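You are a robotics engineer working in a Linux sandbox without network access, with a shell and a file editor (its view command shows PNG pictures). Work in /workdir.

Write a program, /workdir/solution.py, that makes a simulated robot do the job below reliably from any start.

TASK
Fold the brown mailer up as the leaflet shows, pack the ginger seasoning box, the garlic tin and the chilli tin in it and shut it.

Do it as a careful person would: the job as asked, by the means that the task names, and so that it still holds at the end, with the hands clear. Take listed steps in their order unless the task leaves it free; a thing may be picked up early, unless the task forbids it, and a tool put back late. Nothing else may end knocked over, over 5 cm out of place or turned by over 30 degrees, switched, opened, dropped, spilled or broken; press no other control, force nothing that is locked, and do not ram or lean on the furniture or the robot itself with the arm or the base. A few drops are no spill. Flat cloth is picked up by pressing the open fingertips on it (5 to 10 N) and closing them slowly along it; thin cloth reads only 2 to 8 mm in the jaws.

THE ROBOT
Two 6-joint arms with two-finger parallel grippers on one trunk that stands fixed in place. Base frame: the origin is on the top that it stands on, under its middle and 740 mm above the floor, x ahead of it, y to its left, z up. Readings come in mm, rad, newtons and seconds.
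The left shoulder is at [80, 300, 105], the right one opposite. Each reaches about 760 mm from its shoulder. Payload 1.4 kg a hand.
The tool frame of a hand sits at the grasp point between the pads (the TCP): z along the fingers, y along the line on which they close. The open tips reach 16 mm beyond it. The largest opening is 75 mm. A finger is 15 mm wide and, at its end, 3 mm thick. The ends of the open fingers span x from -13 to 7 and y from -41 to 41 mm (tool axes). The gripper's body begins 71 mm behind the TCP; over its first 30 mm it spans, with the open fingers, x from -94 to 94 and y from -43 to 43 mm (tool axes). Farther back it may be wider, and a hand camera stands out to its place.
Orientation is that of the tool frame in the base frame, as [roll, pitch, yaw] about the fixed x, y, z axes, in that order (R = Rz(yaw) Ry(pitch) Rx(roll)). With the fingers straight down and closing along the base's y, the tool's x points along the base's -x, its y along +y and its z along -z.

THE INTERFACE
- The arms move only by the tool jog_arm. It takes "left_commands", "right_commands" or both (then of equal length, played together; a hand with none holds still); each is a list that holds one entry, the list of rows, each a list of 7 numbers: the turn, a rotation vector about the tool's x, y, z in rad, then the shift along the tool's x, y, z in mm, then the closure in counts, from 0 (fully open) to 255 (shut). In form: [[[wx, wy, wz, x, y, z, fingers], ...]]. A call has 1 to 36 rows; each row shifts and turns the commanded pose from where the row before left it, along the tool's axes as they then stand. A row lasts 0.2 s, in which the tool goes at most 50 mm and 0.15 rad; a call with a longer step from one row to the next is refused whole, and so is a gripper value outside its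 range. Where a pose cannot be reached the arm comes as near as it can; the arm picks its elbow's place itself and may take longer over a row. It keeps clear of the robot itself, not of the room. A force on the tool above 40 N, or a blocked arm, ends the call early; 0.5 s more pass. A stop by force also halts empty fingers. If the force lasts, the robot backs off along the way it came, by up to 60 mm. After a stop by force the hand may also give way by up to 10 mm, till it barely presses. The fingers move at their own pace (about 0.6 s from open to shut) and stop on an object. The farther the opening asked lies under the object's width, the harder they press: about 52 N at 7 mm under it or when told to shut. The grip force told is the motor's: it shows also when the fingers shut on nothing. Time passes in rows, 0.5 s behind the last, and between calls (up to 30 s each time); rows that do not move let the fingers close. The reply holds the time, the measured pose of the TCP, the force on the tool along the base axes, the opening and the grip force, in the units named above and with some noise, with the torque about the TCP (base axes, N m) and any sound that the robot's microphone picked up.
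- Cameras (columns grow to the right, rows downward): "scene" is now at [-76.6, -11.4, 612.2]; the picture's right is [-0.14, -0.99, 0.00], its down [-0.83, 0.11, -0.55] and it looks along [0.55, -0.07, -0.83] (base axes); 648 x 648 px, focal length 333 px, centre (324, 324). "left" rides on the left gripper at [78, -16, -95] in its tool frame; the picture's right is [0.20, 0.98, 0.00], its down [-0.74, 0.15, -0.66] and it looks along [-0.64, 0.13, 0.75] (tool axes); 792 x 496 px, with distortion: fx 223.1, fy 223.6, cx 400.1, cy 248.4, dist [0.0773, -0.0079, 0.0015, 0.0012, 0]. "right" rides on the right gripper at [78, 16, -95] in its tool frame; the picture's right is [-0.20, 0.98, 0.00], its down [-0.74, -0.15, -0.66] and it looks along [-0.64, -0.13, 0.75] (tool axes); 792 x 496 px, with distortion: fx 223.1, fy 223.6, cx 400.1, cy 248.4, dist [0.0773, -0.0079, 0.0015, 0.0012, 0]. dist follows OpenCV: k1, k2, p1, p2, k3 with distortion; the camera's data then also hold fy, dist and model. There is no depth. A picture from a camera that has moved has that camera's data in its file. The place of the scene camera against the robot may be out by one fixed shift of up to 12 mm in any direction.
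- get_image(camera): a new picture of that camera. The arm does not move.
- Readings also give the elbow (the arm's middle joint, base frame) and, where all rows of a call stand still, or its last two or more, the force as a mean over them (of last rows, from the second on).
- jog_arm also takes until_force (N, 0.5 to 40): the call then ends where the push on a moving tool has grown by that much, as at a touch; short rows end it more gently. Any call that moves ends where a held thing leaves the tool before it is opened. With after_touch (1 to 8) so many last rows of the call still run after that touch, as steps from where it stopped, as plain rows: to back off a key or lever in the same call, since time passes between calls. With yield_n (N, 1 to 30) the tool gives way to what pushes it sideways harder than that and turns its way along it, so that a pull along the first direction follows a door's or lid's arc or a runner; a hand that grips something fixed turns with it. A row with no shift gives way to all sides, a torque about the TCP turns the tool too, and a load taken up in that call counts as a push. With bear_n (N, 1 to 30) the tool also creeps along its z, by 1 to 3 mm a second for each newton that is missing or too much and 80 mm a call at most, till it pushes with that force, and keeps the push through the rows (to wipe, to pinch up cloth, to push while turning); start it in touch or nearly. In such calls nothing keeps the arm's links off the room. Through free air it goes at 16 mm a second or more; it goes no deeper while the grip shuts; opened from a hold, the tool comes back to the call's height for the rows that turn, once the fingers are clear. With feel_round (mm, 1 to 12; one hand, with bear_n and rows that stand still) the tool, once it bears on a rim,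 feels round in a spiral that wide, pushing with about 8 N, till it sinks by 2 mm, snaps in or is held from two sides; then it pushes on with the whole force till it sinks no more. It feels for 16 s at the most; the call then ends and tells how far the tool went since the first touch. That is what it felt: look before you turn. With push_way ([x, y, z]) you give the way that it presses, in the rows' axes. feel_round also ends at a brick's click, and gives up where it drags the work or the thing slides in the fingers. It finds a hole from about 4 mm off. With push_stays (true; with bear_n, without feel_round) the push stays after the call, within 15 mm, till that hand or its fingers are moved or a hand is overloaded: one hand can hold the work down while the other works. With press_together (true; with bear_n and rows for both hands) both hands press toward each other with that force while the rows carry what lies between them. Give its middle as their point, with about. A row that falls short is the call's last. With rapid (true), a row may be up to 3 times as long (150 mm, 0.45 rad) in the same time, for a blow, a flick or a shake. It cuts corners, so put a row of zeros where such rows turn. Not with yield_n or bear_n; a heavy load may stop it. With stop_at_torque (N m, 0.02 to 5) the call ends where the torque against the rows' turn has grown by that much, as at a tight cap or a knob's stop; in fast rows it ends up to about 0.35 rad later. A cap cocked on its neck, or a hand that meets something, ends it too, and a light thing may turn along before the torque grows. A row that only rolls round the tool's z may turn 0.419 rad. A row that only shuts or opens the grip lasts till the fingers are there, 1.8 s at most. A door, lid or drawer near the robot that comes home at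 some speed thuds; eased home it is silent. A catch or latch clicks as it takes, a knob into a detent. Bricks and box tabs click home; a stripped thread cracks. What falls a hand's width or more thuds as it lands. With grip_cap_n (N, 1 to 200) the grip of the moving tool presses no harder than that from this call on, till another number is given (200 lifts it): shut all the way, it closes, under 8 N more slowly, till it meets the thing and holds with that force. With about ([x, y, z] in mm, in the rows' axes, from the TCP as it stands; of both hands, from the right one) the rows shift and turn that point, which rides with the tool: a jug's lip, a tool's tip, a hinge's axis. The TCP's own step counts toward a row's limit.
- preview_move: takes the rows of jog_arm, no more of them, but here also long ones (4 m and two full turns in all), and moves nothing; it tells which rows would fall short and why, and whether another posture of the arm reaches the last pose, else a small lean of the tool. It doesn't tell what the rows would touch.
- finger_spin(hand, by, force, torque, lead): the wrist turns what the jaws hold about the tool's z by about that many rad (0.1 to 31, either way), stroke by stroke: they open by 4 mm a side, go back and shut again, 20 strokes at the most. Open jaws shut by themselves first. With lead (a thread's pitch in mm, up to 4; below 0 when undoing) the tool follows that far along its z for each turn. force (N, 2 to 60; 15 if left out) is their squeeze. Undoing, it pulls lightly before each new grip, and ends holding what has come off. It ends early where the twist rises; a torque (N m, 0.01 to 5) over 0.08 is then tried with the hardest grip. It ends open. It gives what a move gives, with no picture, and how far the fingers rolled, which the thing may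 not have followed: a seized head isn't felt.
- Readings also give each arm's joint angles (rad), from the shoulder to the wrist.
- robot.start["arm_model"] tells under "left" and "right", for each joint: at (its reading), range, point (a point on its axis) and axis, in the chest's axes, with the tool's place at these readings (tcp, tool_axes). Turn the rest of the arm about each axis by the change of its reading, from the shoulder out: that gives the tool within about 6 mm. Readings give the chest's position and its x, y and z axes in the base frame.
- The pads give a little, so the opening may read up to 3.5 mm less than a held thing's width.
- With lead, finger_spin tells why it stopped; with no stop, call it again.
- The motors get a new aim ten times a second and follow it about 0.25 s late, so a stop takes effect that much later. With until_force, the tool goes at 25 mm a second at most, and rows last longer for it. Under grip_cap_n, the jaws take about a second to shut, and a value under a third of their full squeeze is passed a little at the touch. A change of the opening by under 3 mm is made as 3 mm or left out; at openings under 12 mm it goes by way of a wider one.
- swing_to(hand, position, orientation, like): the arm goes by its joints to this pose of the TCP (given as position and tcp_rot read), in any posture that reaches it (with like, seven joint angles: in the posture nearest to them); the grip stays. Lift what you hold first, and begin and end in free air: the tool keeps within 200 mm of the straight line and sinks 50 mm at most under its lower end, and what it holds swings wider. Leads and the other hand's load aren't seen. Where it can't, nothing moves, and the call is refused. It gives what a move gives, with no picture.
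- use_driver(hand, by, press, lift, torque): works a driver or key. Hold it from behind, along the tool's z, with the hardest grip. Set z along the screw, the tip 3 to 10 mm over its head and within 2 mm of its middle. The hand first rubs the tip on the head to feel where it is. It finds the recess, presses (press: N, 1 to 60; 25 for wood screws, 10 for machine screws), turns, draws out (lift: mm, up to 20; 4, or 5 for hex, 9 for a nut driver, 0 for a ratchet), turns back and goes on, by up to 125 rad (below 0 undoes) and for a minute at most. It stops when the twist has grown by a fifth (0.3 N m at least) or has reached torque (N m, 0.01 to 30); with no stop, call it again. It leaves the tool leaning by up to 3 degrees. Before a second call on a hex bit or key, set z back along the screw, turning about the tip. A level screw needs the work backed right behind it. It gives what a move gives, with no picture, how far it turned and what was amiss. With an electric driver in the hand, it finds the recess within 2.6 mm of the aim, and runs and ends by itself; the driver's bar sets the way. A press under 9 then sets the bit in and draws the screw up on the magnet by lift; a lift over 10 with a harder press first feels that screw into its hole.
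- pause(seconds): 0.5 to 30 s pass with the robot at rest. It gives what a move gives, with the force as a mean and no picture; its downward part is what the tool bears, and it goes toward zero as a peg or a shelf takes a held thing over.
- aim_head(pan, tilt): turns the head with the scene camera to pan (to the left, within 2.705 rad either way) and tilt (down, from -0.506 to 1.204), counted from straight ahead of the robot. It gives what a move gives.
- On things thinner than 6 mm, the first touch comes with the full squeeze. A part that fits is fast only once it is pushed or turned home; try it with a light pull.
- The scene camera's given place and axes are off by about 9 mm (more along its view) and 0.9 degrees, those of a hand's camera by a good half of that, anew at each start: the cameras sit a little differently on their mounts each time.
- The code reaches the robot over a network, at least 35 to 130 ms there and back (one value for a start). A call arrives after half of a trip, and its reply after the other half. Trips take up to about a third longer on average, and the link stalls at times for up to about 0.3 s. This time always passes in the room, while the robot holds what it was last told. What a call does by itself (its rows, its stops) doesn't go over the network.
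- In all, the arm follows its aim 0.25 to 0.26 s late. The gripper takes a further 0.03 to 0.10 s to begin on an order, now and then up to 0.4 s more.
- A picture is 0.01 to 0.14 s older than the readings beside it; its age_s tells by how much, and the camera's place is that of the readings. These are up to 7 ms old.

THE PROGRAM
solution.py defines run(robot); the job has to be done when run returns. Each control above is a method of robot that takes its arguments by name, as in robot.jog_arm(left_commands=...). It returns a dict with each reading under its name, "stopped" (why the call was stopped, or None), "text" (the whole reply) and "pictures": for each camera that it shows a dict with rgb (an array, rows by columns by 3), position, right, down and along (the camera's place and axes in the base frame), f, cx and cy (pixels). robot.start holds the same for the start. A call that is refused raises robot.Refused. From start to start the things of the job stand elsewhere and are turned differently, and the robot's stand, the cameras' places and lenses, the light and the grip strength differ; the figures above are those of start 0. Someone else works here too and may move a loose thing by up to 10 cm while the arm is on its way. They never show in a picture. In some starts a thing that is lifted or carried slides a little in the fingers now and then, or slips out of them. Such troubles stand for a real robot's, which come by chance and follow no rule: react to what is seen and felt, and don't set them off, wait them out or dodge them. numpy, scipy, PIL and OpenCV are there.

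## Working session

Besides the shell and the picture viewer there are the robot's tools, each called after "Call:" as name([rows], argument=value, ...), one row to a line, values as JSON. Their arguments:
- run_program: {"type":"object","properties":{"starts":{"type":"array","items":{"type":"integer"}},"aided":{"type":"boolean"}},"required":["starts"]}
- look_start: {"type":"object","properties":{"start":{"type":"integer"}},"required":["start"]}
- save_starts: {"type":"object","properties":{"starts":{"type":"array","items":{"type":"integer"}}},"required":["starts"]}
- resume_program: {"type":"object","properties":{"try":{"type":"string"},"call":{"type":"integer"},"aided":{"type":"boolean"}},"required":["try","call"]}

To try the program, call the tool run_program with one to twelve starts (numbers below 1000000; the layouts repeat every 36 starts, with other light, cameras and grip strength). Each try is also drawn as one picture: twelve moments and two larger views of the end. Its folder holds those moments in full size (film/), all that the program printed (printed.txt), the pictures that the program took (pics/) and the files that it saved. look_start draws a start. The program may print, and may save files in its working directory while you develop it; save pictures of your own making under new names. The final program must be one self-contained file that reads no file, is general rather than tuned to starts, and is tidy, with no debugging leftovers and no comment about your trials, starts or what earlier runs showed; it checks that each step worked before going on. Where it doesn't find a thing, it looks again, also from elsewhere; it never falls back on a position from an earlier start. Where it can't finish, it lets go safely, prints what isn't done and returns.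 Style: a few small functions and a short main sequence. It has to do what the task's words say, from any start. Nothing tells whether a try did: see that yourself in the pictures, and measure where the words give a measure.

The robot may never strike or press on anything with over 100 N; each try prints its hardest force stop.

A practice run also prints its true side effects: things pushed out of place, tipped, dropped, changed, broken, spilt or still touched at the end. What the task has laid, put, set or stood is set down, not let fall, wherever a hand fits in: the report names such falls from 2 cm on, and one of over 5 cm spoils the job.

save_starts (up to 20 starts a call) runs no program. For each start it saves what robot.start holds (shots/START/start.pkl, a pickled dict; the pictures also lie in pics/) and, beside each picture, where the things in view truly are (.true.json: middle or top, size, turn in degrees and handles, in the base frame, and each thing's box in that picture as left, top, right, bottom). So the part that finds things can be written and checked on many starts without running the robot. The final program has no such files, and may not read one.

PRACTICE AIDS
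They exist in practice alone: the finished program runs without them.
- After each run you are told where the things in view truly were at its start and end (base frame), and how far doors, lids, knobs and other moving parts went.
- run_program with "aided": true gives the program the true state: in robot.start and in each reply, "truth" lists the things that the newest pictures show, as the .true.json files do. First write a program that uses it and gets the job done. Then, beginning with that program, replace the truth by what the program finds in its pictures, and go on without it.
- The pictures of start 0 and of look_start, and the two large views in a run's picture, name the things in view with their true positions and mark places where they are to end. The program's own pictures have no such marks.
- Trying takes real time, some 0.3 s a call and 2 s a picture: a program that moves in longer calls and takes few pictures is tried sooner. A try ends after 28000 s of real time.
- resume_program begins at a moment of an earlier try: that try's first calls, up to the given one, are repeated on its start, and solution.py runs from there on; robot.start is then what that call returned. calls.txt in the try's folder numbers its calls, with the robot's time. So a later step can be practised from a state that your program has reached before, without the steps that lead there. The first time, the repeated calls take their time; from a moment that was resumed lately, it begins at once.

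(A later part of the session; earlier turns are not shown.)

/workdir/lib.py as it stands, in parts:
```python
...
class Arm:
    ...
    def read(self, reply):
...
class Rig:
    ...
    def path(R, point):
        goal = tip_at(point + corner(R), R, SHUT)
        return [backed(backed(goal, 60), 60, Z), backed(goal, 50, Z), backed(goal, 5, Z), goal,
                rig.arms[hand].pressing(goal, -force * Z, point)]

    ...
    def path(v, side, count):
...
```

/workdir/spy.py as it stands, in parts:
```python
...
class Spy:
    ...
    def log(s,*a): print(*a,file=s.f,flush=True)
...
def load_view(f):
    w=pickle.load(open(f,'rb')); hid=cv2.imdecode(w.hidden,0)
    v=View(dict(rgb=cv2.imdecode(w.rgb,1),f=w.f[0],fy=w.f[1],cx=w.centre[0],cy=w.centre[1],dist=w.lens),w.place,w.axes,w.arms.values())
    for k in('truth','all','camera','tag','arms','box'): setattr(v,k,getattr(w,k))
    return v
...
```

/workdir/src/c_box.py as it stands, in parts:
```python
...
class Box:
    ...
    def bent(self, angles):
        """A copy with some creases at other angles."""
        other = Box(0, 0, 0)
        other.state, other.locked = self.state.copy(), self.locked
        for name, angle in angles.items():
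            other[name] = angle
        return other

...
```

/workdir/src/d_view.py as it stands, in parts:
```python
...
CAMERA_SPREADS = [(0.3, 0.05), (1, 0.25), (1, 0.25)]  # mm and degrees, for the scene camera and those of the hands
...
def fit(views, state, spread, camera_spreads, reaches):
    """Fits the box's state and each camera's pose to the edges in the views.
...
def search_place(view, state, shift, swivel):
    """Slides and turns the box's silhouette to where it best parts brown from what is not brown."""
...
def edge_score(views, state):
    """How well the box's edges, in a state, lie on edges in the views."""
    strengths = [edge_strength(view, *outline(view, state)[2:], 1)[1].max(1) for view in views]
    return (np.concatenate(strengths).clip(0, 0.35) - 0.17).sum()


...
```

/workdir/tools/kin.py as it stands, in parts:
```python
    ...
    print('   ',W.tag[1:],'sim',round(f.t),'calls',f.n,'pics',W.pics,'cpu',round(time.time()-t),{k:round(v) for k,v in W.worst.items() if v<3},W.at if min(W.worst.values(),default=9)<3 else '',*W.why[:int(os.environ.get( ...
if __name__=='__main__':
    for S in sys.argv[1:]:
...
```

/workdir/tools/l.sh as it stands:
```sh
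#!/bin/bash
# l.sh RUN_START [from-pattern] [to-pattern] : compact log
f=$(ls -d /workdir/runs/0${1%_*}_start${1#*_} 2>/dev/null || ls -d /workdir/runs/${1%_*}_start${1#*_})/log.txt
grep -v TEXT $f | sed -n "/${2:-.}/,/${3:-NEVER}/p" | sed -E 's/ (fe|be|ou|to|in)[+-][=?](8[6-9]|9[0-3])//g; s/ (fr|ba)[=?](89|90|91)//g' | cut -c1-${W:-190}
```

```bash
cd /workdir; sed -n 380,731p src/f_skills.py
```

```text
    """The jaws take the tuck flap by its corner and turn it about its crease."""
    arm, s, out = rig.arms[hand], -SIDE[hand], outward(box, hand)

    def path(slant, back):
        def at(tuck, opening, lid=box['lid']):
            state = box.bent({'lid': lid, 'tuck': tuck})
            down = state.way(1, 0, 0, 'tuck')
            R = frame(-out + down * np.tan(np.radians(slant)), down)
            return tip_at(state.at(-256, s * 58, CARD / 2, 'tuck'), R, opening)

        start, lid = box['tuck'], box['lid']
        return ([backed(at(start, 50), 50), at(start, 50), at(start, SHUT)]
                + [at(a, SHUT, np.interp(a, (0, 125), (lid, back))) for a in np.linspace(start, 125, 8)[1:]]
                + [at(a, SHUT, np.interp(a, (70, 125), (lid, back))) for a in (100, 75)]
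                + [at(72, 40), backed(at(72, 40), 50)])

    goals = rig.choose(hand, [path(slant, back) for slant in (30, 20, 10, 0) for back in (box['lid'], -22)])
    rig.swing({hand: goals[0]}, 150)
    rig.move({hand: goals[:3]}, 20, hold=3)
    rig.move({hand: goals[3:10]}, 22, hold=SET)
    rig.leave(hand, goals[10:], 22)


def fold_wing(rig, box, hand):
    """One finger leads a wing round its crease; then the jaws press it toward the lid."""
    s, out = -SIDE[hand], outward(box, hand)
    inward, down = box.way(0, 0, 1, 'lid'), box.way(1, 0, 0, 'lid')

    def path(tilt):
        R = frame(-out + down * np.tan(np.radians(tilt)), down)

        def at(n, e, opening):
            return tip_at(box.at(-171, s * (87.4 + e), n, 'lid'), R, opening, np.sign(R[:, 1] @ inward))

        give = 10 * (box['wing' + SIGN[hand]] < 45)  # the lid leans forward before a flat wing turns
        return [at(-28, 90, SHUT), at(-28, 40, SHUT), at(0, 40, SHUT), at(19 + give, 37, 30), at(33 + give, 25, 50),
                at(40 + give, 5, 60), at(37 + give / 2, -18, 54), at(28, -34, 34), at(16, -38, 16),
                at(44, -30, 48), at(64, 0, 68), at(64, 70, 68)]

    goals = rig.choose(hand, map(path, (25, 32, 40, 18)))
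    rig.swing({hand: goals[0]}, 130)
    rig.move({hand: goals[1:9]}, 12, hold=SET)
    rig.leave(hand, goals[9:], 18)


def hold_rim(rig, box, hand, slants):
    """Presses the box down by the top of a side wall, the hand leaning out and by one of some slants to the front."""
    def stance(v, tilt, slant):
        out, back = outward(box, hand), box.way(-1, 0, 0)
        return turn(np.cross(-out, Z), tilt) @ lean(back, slant, -back), box.at(0, -SIDE[hand] * v, 66)

    for v in (93.5, 90, 97):
        touch = press_down(rig, hand, (stance(v, tilt, slant) for tilt in (42, 32) for slant in slants), 12)
        if touch:
            return touch
        look(rig, box, {})
    raise Failed(f'the {hand} hand does not find the rim')


def lid_at(box, angle, tuck=None):
    """The box with its lid leaning forward by an angle from upright."""
    return box.bent({'lid': angle + 90 - box['back'], 'tuck': box['tuck'] if tuck is None else tuck})


def press_lid(rig, box, hand):
    """The fingertips push the lid forward and down, which takes the wings into the box."""
    arm, out, start = rig.arms[hand], outward(box, hand), box['back'] + box['lid'] - 90

    def path(swivel):
        R = lean(-out, swivel, out)

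        def at(angle, clear=0, press=0):
            state = lid_at(box, angle)
            point = state.at(-212, 0, -clear, 'lid') - box.way(1, 0, 0) * 6 * np.cos(np.radians(angle))
            return arm.pressing(tip_at(point + corner(R), R, SHUT), press * state.way(0, 0, 1, 'lid'), point)

        return ([backed(at(start, 20), 40, Z), at(start, 20)] + [at(a, press=1) for a in np.linspace(start, 77, 9)]
                + [at(60), at(42, 5), backed(at(42, 10), 50, Z)])

    goals = rig.choose(hand, map(path, (20, 30, 40)))
    rig.swing({hand: goals[0]}, 215)
    rig.move({hand: goals[1:11]}, 10, hold=SET)
    rig.leave(hand, goals[11:], 15)


def tuck_in(rig, box, hand):
    """Astride the lid's edge, one fingertip turns the tuck flap in while the other takes the lid down."""
    arm, out, forward = rig.arms[hand], outward(box, hand), box.way(1, 0, 0)
    start = box['back'] + box['lid'] - 90

    def path(swivel):
        def between(rear, front, push=0, press=0):
            R = frame(unit(np.cross(front - rear, box.way(0, -1, 0))) - out * np.tan(np.radians(swivel)), out)
            goal = tip_at((rear + front) / 2 + corner(R), R, np.linalg.norm(front - rear))
            return arm.pressing(goal, -push * forward - press * Z, rear)

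        def astride(angle, tuck, rear, push=0, clear=0):
            state = lid_at(box, angle, tuck)
            return between(state.at(rear - 230, 0, -clear, 'lid'), state.at(-271, 0, -clear, 'tuck'), push, push / 2)

        def on_top(angle, rear, press=0, clear=0):
            point = lid_at(box, angle).at(rear - 230, 0, -clear, 'lid')
            return between(point, point + 70 * forward, 0, press)

        first = astride(start, box['tuck'], 25, clear=6)
        return [backed(first, 45, Z), first, astride(45, 85, 28, 0.5), astride(45, 104, 32, 1.4),
                astride(47, 124, 36, 2.4), astride(58, 123, 40, 2.4), astride(68, 116, 44, 2), on_top(72, 44, 1),
                on_top(78, 30, 2), on_top(85, 20, 3), on_top(91, 18, 8), on_top(88, 18), on_top(88, 18, clear=70)]

    goals = rig.choose(hand, map(path, (20, 30, 40)))
    rig.swing({hand: goals[0]}, 180)
    rig.reach(hand, goals[1:2], 1.5)
    rig.move({hand: goals[2:11]}, 8, hold=2 * SET)
    rig.leave(hand, goals[11:], 12)


# ---------------------------------------------------------------- packing

LOOKOUTS = np.array([(240, 500, 0), (130, 590, 0), (270, 300, 0), (250, 80, 0), (300, 620, 0)], float)


def homeward(point):
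    """Headings for the left hand's camera side at a point, from the easiest on."""
    return np.degrees(np.arctan2(*(base_of('left') - point)[1::-1])) + vec(0, 40, -40, 80, -80, 110, -110)


def look_down(rig, point):
    """A picture that the left hand's camera takes from well above a point."""
    spots = (point + X * ahead for ahead in (0, 50, 100))
    goals = ([backed(tip_at(spot, lean(-heading(side), tilt, heading(side)), OPEN), 180)]
             for spot in spots for tilt in (0, 15, 30) for side in homeward(spot))
    rig.swing({'left': rig.choose('left', goals, avoid=[rig.box], by=10)[0]}, 120, graze=15)
    return rig.view('left')


def seek(rig, name, last=None):
    """Looks for one of the goods: where it was last seen, then all over the table."""
    for point in ([] if last is None else [last]) + [None, *LOOKOUTS]:
        with suppress(Failed):
            found = find_goods(rig.view('scene') if point is None else look_down(rig, point), name)
            if found:
                return found
    raise Failed(f'the {name} is not to be seen')


def seek_board(rig, near):
    """Looks for the board near a point, then all over the table."""
    rig.park('left')
    for point in (None, near, near + (40, -50, 0), *LOOKOUTS):
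        with suppress(Failed):
            board = find_board(rig.view('scene'), near) if point is None else find_board(look_down(rig, point), point)
            if board:
                rig.board = board
                return
    raise Failed('the board is not to be seen')


def dragging(arm, touch, shifts, press, pull=0):
    """The goals at which the fingertips bear on what they touch, and draw it along to some shifts from there."""
    point, way = touch[0] + TIP * touch[1][:, 2], [0 * Z, 0 * Z, *shifts]
    return [arm.pressing(backed(touch, 1, b), press * (0.4 * unit(b - a) - Z) + pull, point + b)
            for a, b in zip(way, way[1:])]


def drag(rig, hand, touch, shifts, press):
    """Draws a thing along with the fingertips, pulling harder where it lags, and lifts off. Gives how far it came."""
    def came():
        return (tips(arm) - touch[0] - TIP * touch[1][:, 2]) * (1, 1, 0)

    arm, pull = rig.arms[hand], 0
    goals = dragging(arm, touch, shifts, press)
    rig.move({hand: goals[:1]}, 5)
    rig.move({hand: goals[1:]}, 12, hold=1)
    for _ in range(2):
        pull += 0.25 * (shifts[-1] - came()).clip(-12, 12)
        rig.move({hand: dragging(arm, touch, shifts, press, pull)[-1:]}, 8, hold=1)
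    shift = came()
    rig.leave(hand, [backed(touch, 1, shift), backed(touch, 1, shift + 70 * Z)], 12)
    return shift


def drag_board(rig, place):
    """The open fingertips press on the board, where they are clear of the goods, and draw it to a place."""
    arm, (middle, length) = rig.arms['left'], rig.board
    view = rig.view('scene')
    goods = [found[0] for found in (find_goods(view, name) for name in GOODS) if found]

    def room(offset):
        ends = middle + offset + np.outer((-42, 42), heading(length + 90))
        return min((np.linalg.norm(ends - point, axis=1).min() for point in goods), default=0)

    def path(side):
        touch = tip_at(middle + offset, frame(-Z, heading(length + side)), OPEN)
        return [backed(touch, 70, Z), backed(touch, 5, Z), touch, *dragging(arm, touch, shifts, 15),
                backed(touch, 1, shifts[-1] + 70 * Z)]

    offset = max(np.outer((0, -20, 20), heading(length)), key=lambda offset: min(room(offset), 38))
    near, far = sorted((middle, place), key=lambda point: point[1])
    round_base = near + (np.clip(min(255, far[0]) - near[0], 0, None), min(15, far[1] - near[1]), 0)
    shifts = [round_base, (round_base + place) / 2, place] - middle
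    goals = rig.choose('left', map(path, (0, 180, 30, -30, 150, -150, 90, -90)), avoid=[rig.box])
    rig.swing({'left': goals[0]})
    rig.reach('left', goals[1:2], 2)
    rig.board = Board(middle + drag(rig, 'left', goals[2], shifts, 15), length)
    seek_board(rig, rig.board.middle)


def push_right(rig, box, by):
    """The left hand's open fingertips push the shut box to the right."""
    out = outward(box, 'left')
    touch = tip_at(box.at(0, -102, 30), lean(-out, 20, out), OPEN)
    end = backed(touch, by, -Y)
    rig.swing({'left': backed(touch, 25, out + 2 * Z)})
    rig.move({'left': [backed(touch, 12, out), touch, end, backed(end, 12, out), backed(end, 25, out + 2 * Z)]}, 15)
    box.state[1] -= by


def grasp_at(point, camera, tilt, opening):
    """The goal that has the fingertips low on the sides of a thing that stands on a point."""
    R = lean(-heading(camera), tilt, heading(camera))
    return tip_at(point + 2 * Z + corner(R), R, opening)


def check_held(rig, name):
    if abs(rig.arms['left'].gap - GOODS[name].width) > 6:
        raise Failed(f'the {name} is not in the hand')


def grasps(name, found, tilt):
    """The paths down onto one of the goods, from the easiest on."""
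    point, length = found
    sides = homeward(point)
    if GOODS[name].length > GOODS[name].width:
        sides = sorted((length, length + 180), key=lambda side: -np.cos(np.radians(side - sides[0])))
    return [[backed(grasp_at(point, side, tilt, OPEN), up, Z) for up in (73, 29, 0)] for side in sides]


def in_the_way(goal, others):
    """Those of some goods that an open finger would come down on."""
    ends = goal[0] + list(product((-8, 0, 8), (-42, 42), (0, TIP))) @ goal[1].T
    return [name for name, found in others.items() if found and beyond(ends, name, found).min() < 2]


def hover(rig, name, found, tilt):
    """Brings the open left hand just above one of the goods, following it if it is moved. Gives the grasp's goal."""
    def path(others):
        paths = sorted(grasps(name, found, tilt), key=lambda goals: len(in_the_way(goals[2], others)))
        return rig.choose('left', paths, avoid=[rig.box], by=4)

    for again in range(4):
        rig.swing({'left': path({})[0]})
        view, was = rig.view('left'), found[0]
        others = {other: find_goods(view, other, rig.board.height_at(was)) for other in GOODS}
        found = others.pop(name)
        if not found:
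            raise Failed(f'the {name} is not where it was')
        goals = path(others)
        crowd = in_the_way(goals[2], others)
        if crowd and name == 'ginger' and again < 3:
            set_aside(rig, crowd[0], others[crowd[0]], found)
            continue
        rig.swing({'left': goals[0]})
        rig.reach('left', goals[1:2], 1.5)
        if lies_at(rig.view('left'), name, found) or again and np.linalg.norm(found[0] - was) < 8:
            return goals[2]
    raise Failed(f'the {name} does not lie still')


def pick(rig, name, found, tilt):
    """The left hand takes one of the goods by its sides and lifts it."""
    arm, goal = rig.arms['left'], hover(rig, name, found, tilt)
    rig.reach('left', [goal], 2, 12)
    if arm.pose()[0][2] > goal[0][2] + 9:
        raise Failed(f'the fingers do not get down beside the {name}')
    rig.play({'left': [(arm.aim, GOODS[name].width - 10)]}, hold=5, grip_cap_n=25)  # shut jaws would shoot a miss away
    check_held(rig, name)
    arm.opening = SHUT
    rig.picked = arm.goal
    rig.move({'left': [backed(arm.goal, 28, Z)]}, 12)
    check_held(rig, name)


def set_down(rig, name, goal):
    """Lowers what the left hand holds to a goal, and opens just enough to be free of it."""
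    rig.move({'left': [goal]}, 5, hold=1)
    check_held(rig, name)
    rig.move({'left': [(*goal[:2], GOODS[name].width + 7)]}, hold=2, grip_cap_n=200)
    rig.picked = None


def set_aside(rig, name, found, beside):
    """Moves a tin farther off the long side of something, to make room for a finger."""
    across = heading(beside[1] + 90)
    pick(rig, name, found, 15)
    goal = backed(rig.picked, 25 * np.sign((found[0] - beside[0]) @ across), across)
    rig.move({'left': [backed(goal, 28, Z), backed(goal, 6, Z)]}, 12)
    set_down(rig, name, goal)
    rig.leave('left', [backed(rig.arms['left'].goal, 73, Z)], 20)


def over_floor(box, berth, u, v, up):
    """The goal for a hand, turned as a berth needs it, at some height over a grasp on the box's floor."""
    return backed(grasp_at(box.at(u, v, CARD), box.state[2] + berth.side, berth.lean, SHUT), up, Z)


def put(rig, box, name, berth, miss):
    """The left hand carries what it holds low to the box and sets it down in a berth, allowing for a known miss."""
    def at(v, up):
        return over_floor(box, berth, 0, v - miss, up)

    arm, wide = rig.arms['left'], berth.v + 8.5 * np.sign(berth.v)
    look(rig, box, {})
    rig.swing({'left': at(-175, 35)}, 50)
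    check_held(rig, name)
    rig.brought = name
    rig.move({'left': [at(-175, 80), at(wide, 80)]}, 25)
    check_held(rig, name)
    rig.reach('left', [at(wide, 36)], 2)
    check_held(rig, name)
    rig.reach('left', [at(wide, 6), at(berth.v, 5)], 2, 10)
    set_down(rig, name, at(berth.v, 0))
    rig.leave('left', [(*at(v, 85)[:2], arm.opening) for v in (berth.v, -175)], 20)


def slide(rig, box, hand, berth, spot, shift):
    """The fingertips, turned as for a berth, come down on a thing in or beside the box and slide it by some (u, v)."""
    aside = over_floor(box, berth, 0, -175 * SIDE[hand], 85)
    rig.swing({hand: aside}, 50)
    rig.move({hand: [over_floor(box, berth, *spot, 83)]}, 25)
    rig.reach(hand, [over_floor(box, berth, *spot, 39)], 2)
    rig.move({hand: [over_floor(box, berth, *spot, 6)]}, 3, until_force=6)
    drag(rig, hand, rig.arms[hand].goal, [box.at(*shift, 0) - box.middle], 8)
    rig.leave(hand, [aside], 15)
    stand_by(rig, box, hand)


def slide_inside(rig, box, start, end):
    """One hand holds the box down while the other slides a thing in it from a (u, v) to another."""
    hand = 'left' if start[1] < 0 else 'right'
    holder = hold_rim(rig, box, OTHER[hand], (30, 20))
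    slide(rig, box, hand, Berth(0, 15, -90 * SIDE[hand]), np.clip(start + (5, 0), (-8, -57), (18, 57)), end - start)
    let_go(rig, OTHER[hand], holder)
    stand_by(rig, box, OTHER[hand])


def put_back(rig):
    """Sets what the left hand may still carry down where it was taken up."""
    picked, rig.picked = rig.picked, None
    if picked and rig.arms['left'].gap > 10:
        rig.move({'left': [backed(rig.arms['left'].goal, max(100 - tips(rig.arms['left'])[2], 0), Z)]}, 15)
        rig.swing({'left': backed(picked, 70, Z)})
        rig.move({'left': [picked]}, 8, hold=1)
```

```bash
cd /workdir; grep -n "def looks_shut" -A32 src/d_view.py; W=200 tools/l.sh 58_158 'MARK shut' 'MARK tidy' | sed -n 1,400p | grep -n "#70[5-9]\|#71[0-3]\|#74[0-8]\|#81[2-9]" | head -40; ls runs | tail -5; cat tools/v.py | head -30
```

```text
187:def looks_shut(views, box):
188-    """Whether a shut lid fits the views (the scene first) better than one ajar or with its tuck flap outside."""
189-    def score(lid, tuck):
190-        return edge_score(views[1:], box.bent({'lid': lid, 'tuck': tuck}).state)
191-
192-    box = box.bent({'lid': 91, 'tuck': 88})
193-    box.state, share, _ = fit(views, search_place(views[0], box.state, 35, 12), np.r_[15, 15, 5, np.zeros(16)],
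194-                              CAMERA_SPREADS, (6, 4, 3))
195-    others = [(lid, 179 - lid) for lid in range(58, 83, 3)] + [(lid, 72) for lid in (45, 65, 87)]
196-    return share > 0.55 and max(score(lid, 179 - lid) for lid in (86, 88, 91)) > max(score(*other) for other in others)
197-
198-
199-def table_map(view, height, step=5.0, area=((-200, 620), (-700, 760))):
200-    """The picture laid on a level plane: the points, their colours and whether each is in sight."""
201-    x, y = np.meshgrid(*(np.arange(*span, step) for span in area), indexing='ij')
202-    points = np.dstack([x, y, 0 * x + height])
203-    pixels = view.project(points)
204-    colours = cv2.remap(view.rgb, *np.float32(pixels).transpose(2, 0, 1), cv2.INTER_LINEAR)
205-    return points, np.float32(colours), view.shows(points, pixels)
206-
207-
208-def warmth(colours):
209-    return (colours[..., 0] - colours[..., 2]) / (colours.sum(-1) + 20)
210-
211-
212-def best_placing(evidence, points, shape, headings):
213-    """Lays a shape (a square mask about its origin) over a map: best score, place and heading."""
214-    found, middle = [], (len(shape) - 1) / 2
215-    for degrees in headings:
216-        turned = cv2.warpAffine(shape, cv2.getRotationMatrix2D((middle, middle), degrees, 1), shape.shape)
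217-        ring = cv2.dilate(turned, np.ones((9, 9))) - turned
218-        kernel = turned / turned.sum() - ring / ring.sum()
219-        score = cv2.filter2D(evidence, -1, kernel, borderType=cv2.BORDER_CONSTANT)
24:#710 FIND looks_shut  False gi(269,29,12)2 ga(264,-21,12)-168 ch(262,78,12)130 B(315,261,4)-86
25:#713 t=1053 LOOK s25 0.86 d(-1,1,0) li:86/90 tu:90/90 | T(264,32,2)181 li=90 tu=90 wi+=93 wi-=94
26:#713 t=1053 PRINT Trouble at shut - the lid does not stay shut | T(264,32,2)181 li=90 tu=90 wi+=93 wi-=94
39:#745 FIND looks_shut  False gi(269,29,12)2 ga(264,-21,12)-168 ch(262,78,12)130 B(315,261,4)-86
40:#748 t=1117 LOOK s25 0.87 d(1,1,0) li:84/91 tu:117/88 | T(263,33,2)181 li=91 tu=88 wi+=93 wi-=94
41:#748 t=1117 PRINT Trouble at shut - the lid does not stay shut | T(263,33,2)181 li=91 tu=88 wi+=93 wi-=94
69:#817 FIND looks_shut  True gi(269,29,12)2 ga(264,-21,12)-168 ch(262,78,12)130 B(315,261,4)-86
70:#817 t=1252 MARK tidy | T(263,33,2)181 li=92 tu=88 wi+=93 wi-=93
058_start185
058_start188
058_start189
058_start213
058_start220
"""v.py [-c x0 y0 x1 y1] [-k scale] [-n cols] [-o t|b|n overlay] run_start:call ..."""
import sys,os,glob; sys.path.insert(0,'/workdir'); os.makedirs('/tmp/x',exist_ok=True); os.chdir('/tmp/x')
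from spy import *
from PIL import Image
a=sys.argv[1:]; crop=None; k=1; cols=2; ov='n'; ims=[]; gamma=1
while a:
    x=a.pop(0)
    if x=='-c': crop=[int(a.pop(0)) for _ in range(4)]
    elif x=='-k': k=float(a.pop(0))
    elif x=='-n': cols=int(a.pop(0))
    elif x=='-o': ov=a.pop(0)
    elif x=='-g': gamma=float(a.pop(0))
    else:
        r,cs=x.split(':'); n,s=r.split('_'); d=glob.glob(f'/workdir/runs/{int(n):03d}_start{s}')+glob.glob(f'/workdir/runs/{int(n):03d}_start{s}_*')
        for c in cs.split(','):
            v=load_view(f'{d[0]}/v/{int(c):04d}.pkl'); v.rgb=(255*(v.rgb/255)**gamma).astype(np.uint8); st={'n':None,'t':v.truth,'b':v.box.state if v.box else None}[ov]
            if ov=='t' and v.box: st=np.r_[v.box.state[:3],st[3:]]
            im=draw(v,st,k)
            if ov!='n':
                for arm in v.arms.values():
                    p,R=arm.pose()
                    for sg in(1,-1):
                        for xx in(7,-7):
                            m=(v.project(p+R@vec(xx,sg*arm.gap/2,16))+.5)*k-.5
                            if abs(m).max()<3000: cv2.circle(im,tuple(m.round().astype(int).tolist()),2,(0,255,0) if xx>0 else (0,255,255),-1)
            if crop: im=im[int(crop[1]*k):int(crop[3]*k),int(crop[0]*k):int(crop[2]*k)]
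            im=np.ascontiguousarray(im); cv2.putText(im,f'{s}:{c}',(4,16),0,.55,(255,255,0),1); ims.append(im)
H=max(i.shape[0] for i in ims); W=max(i.shape[1] for i in ims); ims=[np.pad(i,((0,H-i.shape[0]),(0,W-i.shape[1]),(0,0))) for i in ims]
while len(ims)%cols: ims.append(ims[0]*0)
Image.fromarray(np.vstack([np.hstack(ims[i:i+cols]) for i in range(0,len(ims),cols)])).save('/workdir/out/a.png')
```

```bash
cd /workdir; ls runs/058_start158/v | awk -F. '$1>700' | tr '\n' ' '; python3 tools/v.py -n 3 -k 0.8 58_158:708,709,710,815,816,817
```

```text
0708.pkl 0709.pkl 0710.pkl 0711.pkl 0712.pkl 0713.pkl 0719.pkl 0725.pkl 0743.pkl 0744.pkl 0745.pkl 0746.pkl 0747.pkl 0748.pkl 0754.pkl 0760.pkl 0779.pkl 0780.pkl 0781.pkl 0782.pkl 0783.pkl 0784.pkl 0790.pkl 0796.pkl 0815.pkl 0816.pkl 0817.pkl 0823.pkl 0824.pkl 0836.pkl 
```

View /workdir/out/a.png

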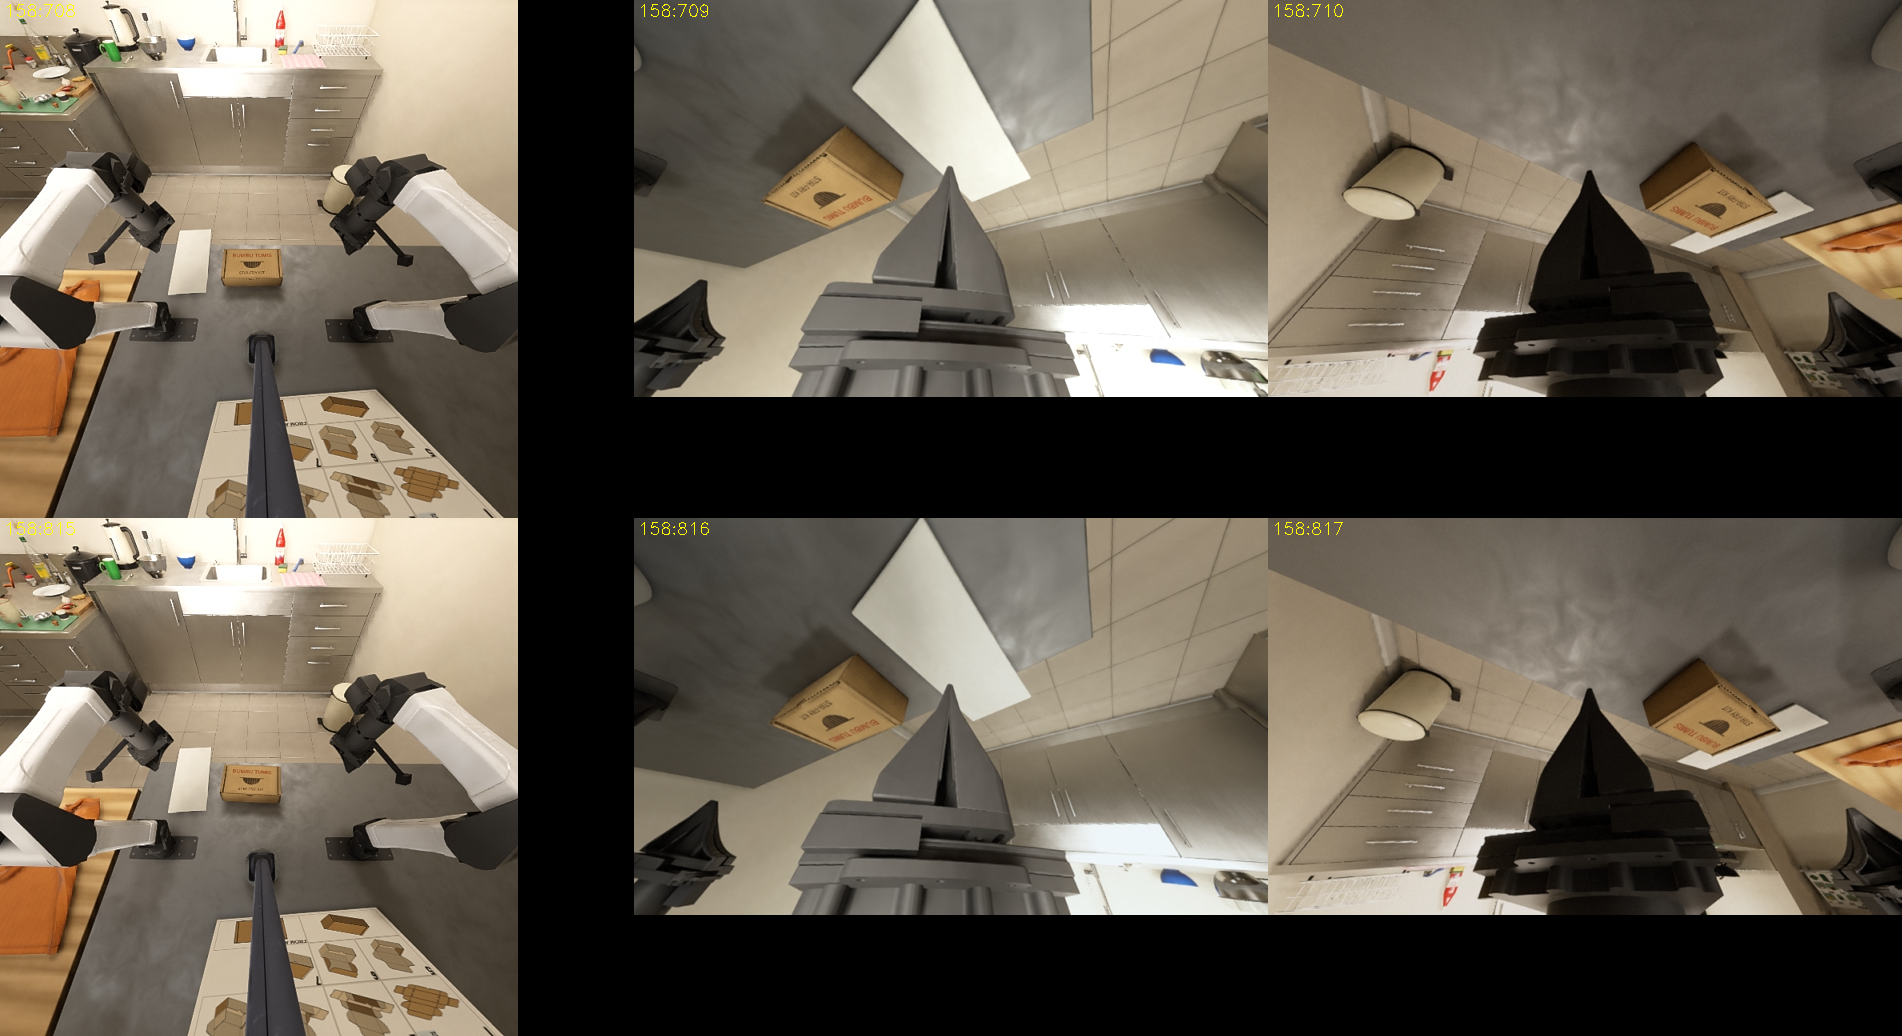

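```bash
cd /workdir; ls tools | tr '\n' ' '; grep -l looks_shut tools/*.py; grep -n "def edge_score" -A22 src/d_view.py; grep -n "def search_place" -A18 src/d_view.py; grep -n "def fit" -A48 src/d_view.py
```

```text
build.py cam.py crop.py dry.py ed.py ends.py final.py kall.sh kin.py l.sh l2.sh lg.sh m.py m1.py m2.py mont.py raw.py seq.py side.py things.py top.py tv.py txt.py v.py tools/kin.py
162:def edge_score(views, state):
163-    """How well the box's edges, in a state, lie on edges in the views."""
164-    strengths = [edge_strength(view, *outline(view, state)[2:], 1)[1].max(1) for view in views]
165-    return (np.concatenate(strengths).clip(0, 0.35) - 0.17).sum()
166-
167-
168-def measure(views, box, doubts, shift=25):
169-    """The box's state in the views (the scene first), and the share and the number of edge points that are found.
170-
171-    The doubts give the range of angles in which a crease is sought afresh; all others are taken as near."""
172-    spread = np.r_[15, 15, 5, np.full(16, 2.5)]
173-    doubts = {name: span for name, span in doubts.items() if name not in box.locked}
174-    spread[[2 + NAMES.index(name) for name in doubts]] = 10
175-    spread[[2 + NAMES.index(name) for name in box.locked]] = 0
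176-    box = box.bent({})
177-    for reaches in ((6, 4), (3, 2.5)):
178-        if reaches[0] > 3:
179-            box.state = search_place(views[0], box.state, shift, 5 + shift / 4)
180-        for name, (low, high) in doubts.items():
181-            angles, expected = np.arange(low, high + 1, 3), box[name]
182-            box[name] = max(angles, key=lambda a: edge_score(views, box.bent({name: a}).state) - abs(a - expected) / 300)
183-        box.state, *quality = fit(views, box.state, spread, CAMERA_SPREADS[:len(views)], reaches)
184-    return box.state, *quality
136:def search_place(view, state, shift, swivel):
137-    """Slides and turns the box's silhouette to where it best parts brown from what is not brown."""
138-    panel, flat, _, normal, on_card = outline(view, state)
139-    (Rs, ts), middle, across = panel_poses(state), vec(*state[:2], 0), (1.5 + shift / 50) * normal[~on_card]
140-    points = (np.einsum('nij,nj->ni', Rs[panel], flat) + ts[panel] - middle)[~on_card]
141-    steps = np.linspace(-shift, shift, 2 * int(1.5 * shift ** 0.5) + 1)
142-    offsets, found = np.array([(x, y, 0) for x in steps for y in steps]), []
143-    for angle in np.linspace(-swivel, swivel, 11):
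144-        at = view.project(points @ turn(Z, angle).T + middle + offsets[:, None])
145-        step = (view.sample(view.brown, at - across) - view.sample(view.brown, at + across)).clip(-0.3, 0.5)
146-        score = (step * (view.sample(view.hidden, at, 0) == 0)).sum(1)
147-        found.append((score.max(), *offsets[score.argmax(), :2], angle))
148-    return state + np.r_[max(found)[1:], np.zeros(16)]
149-
150-
151-def locate_camera(view, state):
152-    """How well a hand's camera finds its own pose by the blank's edges, and that place and those axes."""
153-    seeming, found = search_place(view, state, 45, 6), []
154-    R = turn(Z, state[2] - seeming[2])
103:def fit(views, state, spread, camera_spreads, reaches):
104-    """Fits the box's state and each camera's pose to the edges in the views.
105-
106-    The spreads tell how far each may be off. Gives the state, and the share and the number of edge points that match."""
107-    free = np.flatnonzero(spread)
108-    poses = [(view.place, view.axes) for view in views]
109-    scale = np.r_[spread[free], np.repeat(camera_spreads, 3)]
110-    x, start = np.zeros(len(scale)), state.copy()
111-
112-    def unpack(x):
113-        now = start.copy()
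114-        now[free] += x[:len(free)]
115-        return now, [(place + d[:3], axes @ rot(np.radians(d[3:])))
116-                     for (place, axes), d in zip(poses, x[len(free):].reshape(-1, 6))]
117-
118-    def residuals(x):
119-        now, cameras = unpack(x)
120-        Rs, ts = panel_poses(now)
121-        return np.concatenate([x / scale] + [
122-            0.5 * ((view.project(np.einsum('nij,nj->ni', Rs[panel], flat) + ts[panel], *camera) - pixel)
123-                   * normal).sum(1)
124-            for view, camera, (panel, flat, pixel, normal, _) in zip(views, cameras, matches)])
125-
126-    for reach in reaches:
127-        matches = [match_edges(view, state, reach) for view in views]
128-        x = solve(residuals, x, (reach / 4, max(reach / 12, 0.3)), slice(len(x), None))
129-        state, cameras = unpack(x)
130-        for view, camera in zip(views, cameras):
131-            view.place, view.axes = camera
132-    good = np.sum(abs(residuals(x)[len(x):]) < 0.6)
133-    return state, good / max(sum(m[4] for m in matches), 1), good
134-
135-
136-def search_place(view, state, shift, swivel):
137-    """Slides and turns the box's silhouette to where it best parts brown from what is not brown."""
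138-    panel, flat, _, normal, on_card = outline(view, state)
139-    (Rs, ts), middle, across = panel_poses(state), vec(*state[:2], 0), (1.5 + shift / 50) * normal[~on_card]
140-    points = (np.einsum('nij,nj->ni', Rs[panel], flat) + ts[panel] - middle)[~on_card]
141-    steps = np.linspace(-shift, shift, 2 * int(1.5 * shift ** 0.5) + 1)
142-    offsets, found = np.array([(x, y, 0) for x in steps for y in steps]), []
143-    for angle in np.linspace(-swivel, swivel, 11):
144-        at = view.project(points @ turn(Z, angle).T + middle + offsets[:, None])
145-        step = (view.sample(view.brown, at - across) - view.sample(view.brown, at + across)).clip(-0.3, 0.5)
146-        score = (step * (view.sample(view.hidden, at, 0) == 0)).sum(1)
147-        found.append((score.max(), *offsets[score.argmax(), :2], angle))
148-    return state + np.r_[max(found)[1:], np.zeros(16)]
149-
150-
151-def locate_camera(view, state):
--
224:def fit_blank(view, state):
225-    """The blank's state near a given one, for a scene camera whose own place is in doubt, and how well it fits."""
226-    return fit([view], state, np.r_[60, 60, 20, np.zeros(16)], (9, 0.9), (10, 6, 4, 3))[:2]
227-
228-
229-def find_blank(view):
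230-    """The flat blank in a picture of the scene camera, or None."""
231-    points, colours, seen = table_map(view, CARD)
232-    warm = warmth(colours)
233-    warm -= np.median(warm[seen & (abs(points[..., 0] - 150) < 150)].clip(max=np.percentile(warm[seen], 40)))
234-    shape = np.float32(np.pad(LABELS >= 0, ((25, 176), (75, 76)))[::5, ::5])
235-    evidence = np.float32((np.clip(warm / 0.15, 0, 1) - 0.5) * seen)
236-    _, *placing = best_placing(evidence, points, shape, range(-180, 180, 4))
237-    box = Box(*placing)
238-    box.state, share = fit_blank(view, box.state)
239-    return box if share > 0.6 else None
240-
241-
242-def find_table_edge(view):
243-    """The x of the table's front edge, where its grey gives way to the warmer floor."""
244-    points, colours, seen = table_map(view, 0, 2.0)
245-    warm = np.where(seen & (abs(points[..., 1] + 30) < 420), warmth(colours), np.nan)
246-    rows = np.flatnonzero(abs(points[:, 0, 0] - 400) < 130)
247-    steps = [np.nanmedian(warm[i + 1:i + 6].mean(0) - warm[i - 5:i].mean(0)) for i in rows]
248-    return points[rows[np.nanargmax(steps)], 0, 0]
249-
250-
251-def find_table_end(view):
252-    """The y of the table's right end, where its grey gives way to a paler wall; far off if none shows."""
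253-    points, colours, seen = table_map(view, 0, 2.0, ((140, 320), (-700, -340)))
254-    pale, warm = np.log(colours.sum(-1) + 20), warmth(colours)
255-    fair = seen[:, :-6] & seen[:, 6:] & (warm[:, 6:] < warm[:, :-6] + 0.03)
256-    steps = np.percentile(fair * (pale[:, :-6] - pale[:, 6:]), 70, axis=0)
257-    return points[0, steps.argmax() + 3, 1] if steps.max() > 0.2 else -700.0
258-
259-
260-def tinted(colours, tones, least):
261-    """Where colours are saturated enough and have a tone in a range: the hue, raised a little by the saturation."""
262-    hue, saturation, value = cv2.split(cv2.cvtColor(colours / 255, cv2.COLOR_RGB2HSV))
263-    dark = min(0.25 * np.median(value[value > 0]), 0.12)
264-    return ((hue + 20 * saturation - tones[0]) % 360 < tones[1] - tones[0]) & (saturation > least) & (value > dark)
265-
266-
267-def patches(mask, gap):
268-    """The outlines of the patches in a mask, with gaps of a few cells closed."""
269-    closed = cv2.morphologyEx(np.uint8(mask), cv2.MORPH_CLOSE, np.ones((gap, gap)))
270-    return cv2.findContours(closed, cv2.RETR_EXTERNAL, cv2.CHAIN_APPROX_NONE)[0]
271-
272-
```

```bash
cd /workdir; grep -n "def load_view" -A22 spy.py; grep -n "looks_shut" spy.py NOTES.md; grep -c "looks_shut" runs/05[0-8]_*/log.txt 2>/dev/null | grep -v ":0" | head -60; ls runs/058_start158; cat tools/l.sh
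```

```text
63:def load_view(f):
64-    w=pickle.load(open(f,'rb')); hid=cv2.imdecode(w.hidden,0)
65-    v=View(dict(rgb=cv2.imdecode(w.rgb,1),f=w.f[0],fy=w.f[1],cx=w.centre[0],cy=w.centre[1],dist=w.lens),w.place,w.axes,w.arms.values())
66-    for k in('truth','all','camera','tag','arms','box'): setattr(v,k,getattr(w,k))
67-    return v
68-def begin(robot,mark=None):
69-    spy=Spy(robot)
70-    if mark:
71-        d,n,truth=pickle.load(open(mark,'rb')); rig=DRig.__new__(DRig); rig.__dict__.update(d); rig.robot=spy; spy.n=n; spy.truth={**truth,**spy.truth}
72-    else: rig=DRig(spy)
73-    spy.rig=rig
74-    if mark:
75-        for a in rig.arms.values(): a.read(robot.start) if 'left_position' in robot.start else 0
76-        if not hasattr(rig.site,'miss'): rig.site.miss=0
77-    return rig
78-def guarded(f):
79-    def run(robot):
80-        try: f(robot)
81-        except Exception: print(traceback.format_exc()[-700:])
82-    return run
83-def draw(view,state,k=1,mask=.0):
84-    im=(view.rgb*(1-mask*view.hidden[...,None])).astype(np.uint8); im=cv2.resize(im,None,fx=k,fy=k,interpolation=cv2.INTER_CUBIC)
85-    if state is not None:
spy.py:138:    for n in('find_goods','find_board','find_table_edge','find_packed','looks_shut','lies_at'):
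runs/055_start108/log.txt:1
runs/055_start146/log.txt:2
runs/055_start151/log.txt:1
runs/055_start156/log.txt:1
runs/055_start157/log.txt:1
runs/055_start160/log.txt:1
runs/055_start161/log.txt:1
runs/055_start162/log.txt:1
runs/055_start164/log.txt:1
runs/055_start165/log.txt:1
runs/056_start160/log.txt:1
runs/056_start167/log.txt:1
runs/056_start169/log.txt:1
runs/056_start170/log.txt:1
runs/056_start172/log.txt:1
runs/056_start173/log.txt:1
runs/056_start174/log.txt:1
runs/058_start146/log.txt:1
runs/058_start157/log.txt:1
runs/058_start158/log.txt:4
runs/058_start177/log.txt:1
runs/058_start184/log.txt:1
runs/058_start185/log.txt:1
runs/058_start188/log.txt:1
runs/058_start189/log.txt:1
runs/058_start213/log.txt:1
runs/058_start220/log.txt:1
calls.txt
film
film.png
log.txt
mark_end.pkl
mark_fold_ears_left.pkl
mark_fold_ears_right.pkl
mark_fold_flaps_left.pkl
mark_fold_flaps_right.pkl
mark_lay_out.pkl
mark_make_room.pkl
mark_pack_chilli.pkl
mark_pack_garlic.pkl
mark_pack_garlic2.pkl
mark_pack_ginger.pkl
mark_raise_back_wall.pkl
mark_roll_side_left.pkl
mark_roll_side_right.pkl
mark_shut.pkl
mark_tidy.pkl
pics
printed.txt
raw.pkl
solution.py
v
#!/bin/bash
# l.sh RUN_START [from-pattern] [to-pattern] : compact log
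f=$(ls -d /workdir/runs/0${1%_*}_start${1#*_} 2>/dev/null || ls -d /workdir/runs/${1%_*}_start${1#*_})/log.txt
grep -v TEXT $f | sed -n "/${2:-.}/,/${3:-NEVER}/p" | sed -E 's/ (fe|be|ou|to|in)[+-][=?](8[6-9]|9[0-3])//g; s/ (fr|ba)[=?](89|90|91)//g' | cut -c1-${W:-190}
```

```bash
mkdir -p /tmp/x; cd /workdir; cat > /tmp/shut_test.py <<'E'
import sys,os,glob,re; sys.path.insert(0,'/workdir'); os.chdir('/tmp/x')
from spy import *
from multiprocessing import Pool
def cases():
    out=[]
    for d in sorted(glob.glob('/workdir/runs/05[0-8]_start*')):
        if not os.path.exists(d+'/log.txt'): continue
        for m in re.finditer(r'#(\d+) FIND looks_shut\s+(\w+)',open(d+'/log.txt').read()):
            out.append((d,int(m[1]),m[2]))
    return out
def one(c):
    d,n,res=c
    views=[load_view(f'{d}/v/{k:04d}.pkl') for k in (n-2,n-1,n)]
    box=views[0].box.bent({'lid':91,'tuck':88}); t=views[-1].truth
    T=box.bent({}); T.state=t.copy()
    box.state,share,_=fit(views,search_place(views[0],box.state,35,12),np.r_[15,15,5,np.zeros(16)],CAMERA_SPREADS,(6,4,3))
    sc=lambda l,tk: edge_score(views[1:],box.bent({'lid':l,'tuck':tk}).state)
    good=[sc(l,179-l) for l in (86,88,91)]
    oth=[(l,179-l) for l in range(58,83,3)]+[(l,72) for l in (45,65,87)]
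    bad=[sc(*o) for o in oth]
    return f"{d[-12:]} {n} {res:5} true {T['lid']:.0f}/{T['tuck']:.0f} back {T['back']:.0f}/{box['back']:.0f} sh {share:.2f} good {np.round(good,1)} bad {max(bad):.1f} at {oth[int(np.argmax(bad))]}"
if __name__=='__main__':
    for r in Pool(8).map(one,cases()): print(r)
E
nproc; time python3 /tmp/shut_test.py
```

```text
2
055_start108 638 True  true 91/88 back 91/90 sh 0.80 good [49.8 52.  48.9] bad 47.9 at (79, 100)
055_start146 657 False true 91/88 back 91/90 sh 0.75 good [49.  56.5 54. ] bad 50.0 at (73, 106)
055_start146 694 True  true 91/88 back 91/90 sh 0.73 good [44.2 49.1 49.6] bad 47.2 at (73, 106)
055_start151 733 True  true 91/88 back 91/90 sh 0.77 good [53.7 57.4 58. ] bad 56.5 at (73, 106)
055_start156 605 True  true 91/88 back 91/90 sh 0.69 good [24.2 27.9 28.8] bad 23.9 at (87, 72)
055_start157 752 True  true 91/88 back 91/90 sh 0.90 good [55.1 58.8 56.1] bad 56.3 at (76, 103)
055_start160 598 True  true 91/88 back 91/90 sh 0.80 good [61.9 65.4 62. ] bad 63.9 at (73, 106)
055_start161 585 True  true 91/88 back 91/90 sh 0.85 good [55.5 58.6 54.1] bad 52.8 at (73, 106)
055_start162 586 True  true 91/88 back 91/90 sh 0.80 good [48.6 50.9 46.3] bad 50.3 at (73, 106)
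055_start164 554 True  true 91/88 back 91/90 sh 0.88 good [57.1 60.6 60.4] bad 56.3 at (79, 100)
055_start165 541 True  true 91/88 back 91/90 sh 0.81 good [58.5 62.4 62.5] bad 57.5 at (73, 106)
056_start160 626 True  true 91/88 back 91/90 sh 0.84 good [61.4 64.4 60. ] bad 62.2 at (73, 106)
056_start167 567 True  true 91/88 back 91/90 sh 0.85 good [53.6 58.2 53.5] bad 50.4 at (73, 106)
056_start169 539 True  true 91/88 back 91/90 sh 0.78 good [59.6 63.7 63.9] bad 58.7 at (79, 100)
056_start170 597 True  true 91/88 back 91/90 sh 0.81 good [53.9 57.9 60.6] bad 53.1 at (79, 100)
056_start172 615 True  true 91/88 back 91/90 sh 0.82 good [48.1 51.8 52.5] bad 50.2 at (73, 106)
056_start173 583 True  true 91/88 back 91/90 sh 0.77 good [50.4 53.4 51.4] bad 47.8 at (73, 106)
056_start174 577 True  true 91/88 back 91/90 sh 0.68 good [46.7 48.6 47. ] bad 45.0 at (73, 106)
058_start146 694 True  true 91/88 back 91/90 sh 0.77 good [48.6 53.1 55.5] bad 50.8 at (73, 106)
058_start157 631 True  true 91/88 back 91/90 sh 0.89 good [56.3 59.8 60.1] bad 56.4 at (79, 100)
058_start158 710 False true 90/90 back 91/90 sh 0.87 good [52.7 56.2 54.4] bad 58.4 at (73, 106)
058_start158 745 False true 91/88 back 91/90 sh 0.78 good [41.6 45.3 46.6] bad 47.2 at (73, 106)
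058_start158 781 False true 92/88 back 91/90 sh 0.82 good [48.3 50.1 49.3] bad 51.3 at (73, 106)
058_start158 817 True  true 92/88 back 91/90 sh 0.84 good [52.2 54.7 51.1] bad 50.7 at (79, 100)
058_start177 588 True  true 91/88 back 91/90 sh 0.78 good [55.  58.9 60.7] bad 49.8 at (82, 97)
058_start184 583 True  true 91/88 back 91/90 sh 0.80 good [57.3 61.5 61.5] bad 54.3 at (73, 106)
058_start185 575 True  true 91/88 back 91/90 sh 0.89 good [59.8 63.5 65.2] bad 61.2 at (79, 100)
058_start188 648 True  true 91/88 back 91/90 sh 0.81 good [46.9 50.2 47.8] bad 49.6 at (73, 106)
058_start189 614 True  true 91/88 back 91/90 sh 0.87 good [59.  63.  63.7] bad 59.6 at (73, 106)
058_start213 551 True  true 91/88 back 91/90 sh 0.84 good [60.7 65.  68. ] bad 59.5 at (79, 100)
058_start220 555 True  true 91/88 back 91/90 sh 0.74 good [60.4 66.2 62.9] bad 57.0 at (73, 106)
real	0m7.346s
user	0m13.759s
sys	0m0.486s
```

```bash
cd /workdir; grep -H "LOOK\|looks_shut\|PRINT" runs/0[3-5]*/log.txt | grep -E "li=(5[5-9]|[67][0-9]|8[0-7]) " | sed -E 's/ (fe|be|ou|to|in)[+-][=?](8[6-9]|9[0-3])//g; s/ (fr|ba)[=?](89|90|91)//g' | cut -c6-150 | head -40
```

```text
054_start139/log.txt:#578 t=962 LOOK s25 0.80 d(1,-1,0) li:93/80 tu:85/98 | T(255,32,2)180 li=80 tu=98 wi+=92 wi-=94
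054_start139/log.txt:#586 t=970 LOOK s25 0.76 d(1,-2,0) li:93/80 tu:85/98 | T(255,32,2)180 li=80 tu=98 wi+=92 wi-=93
```

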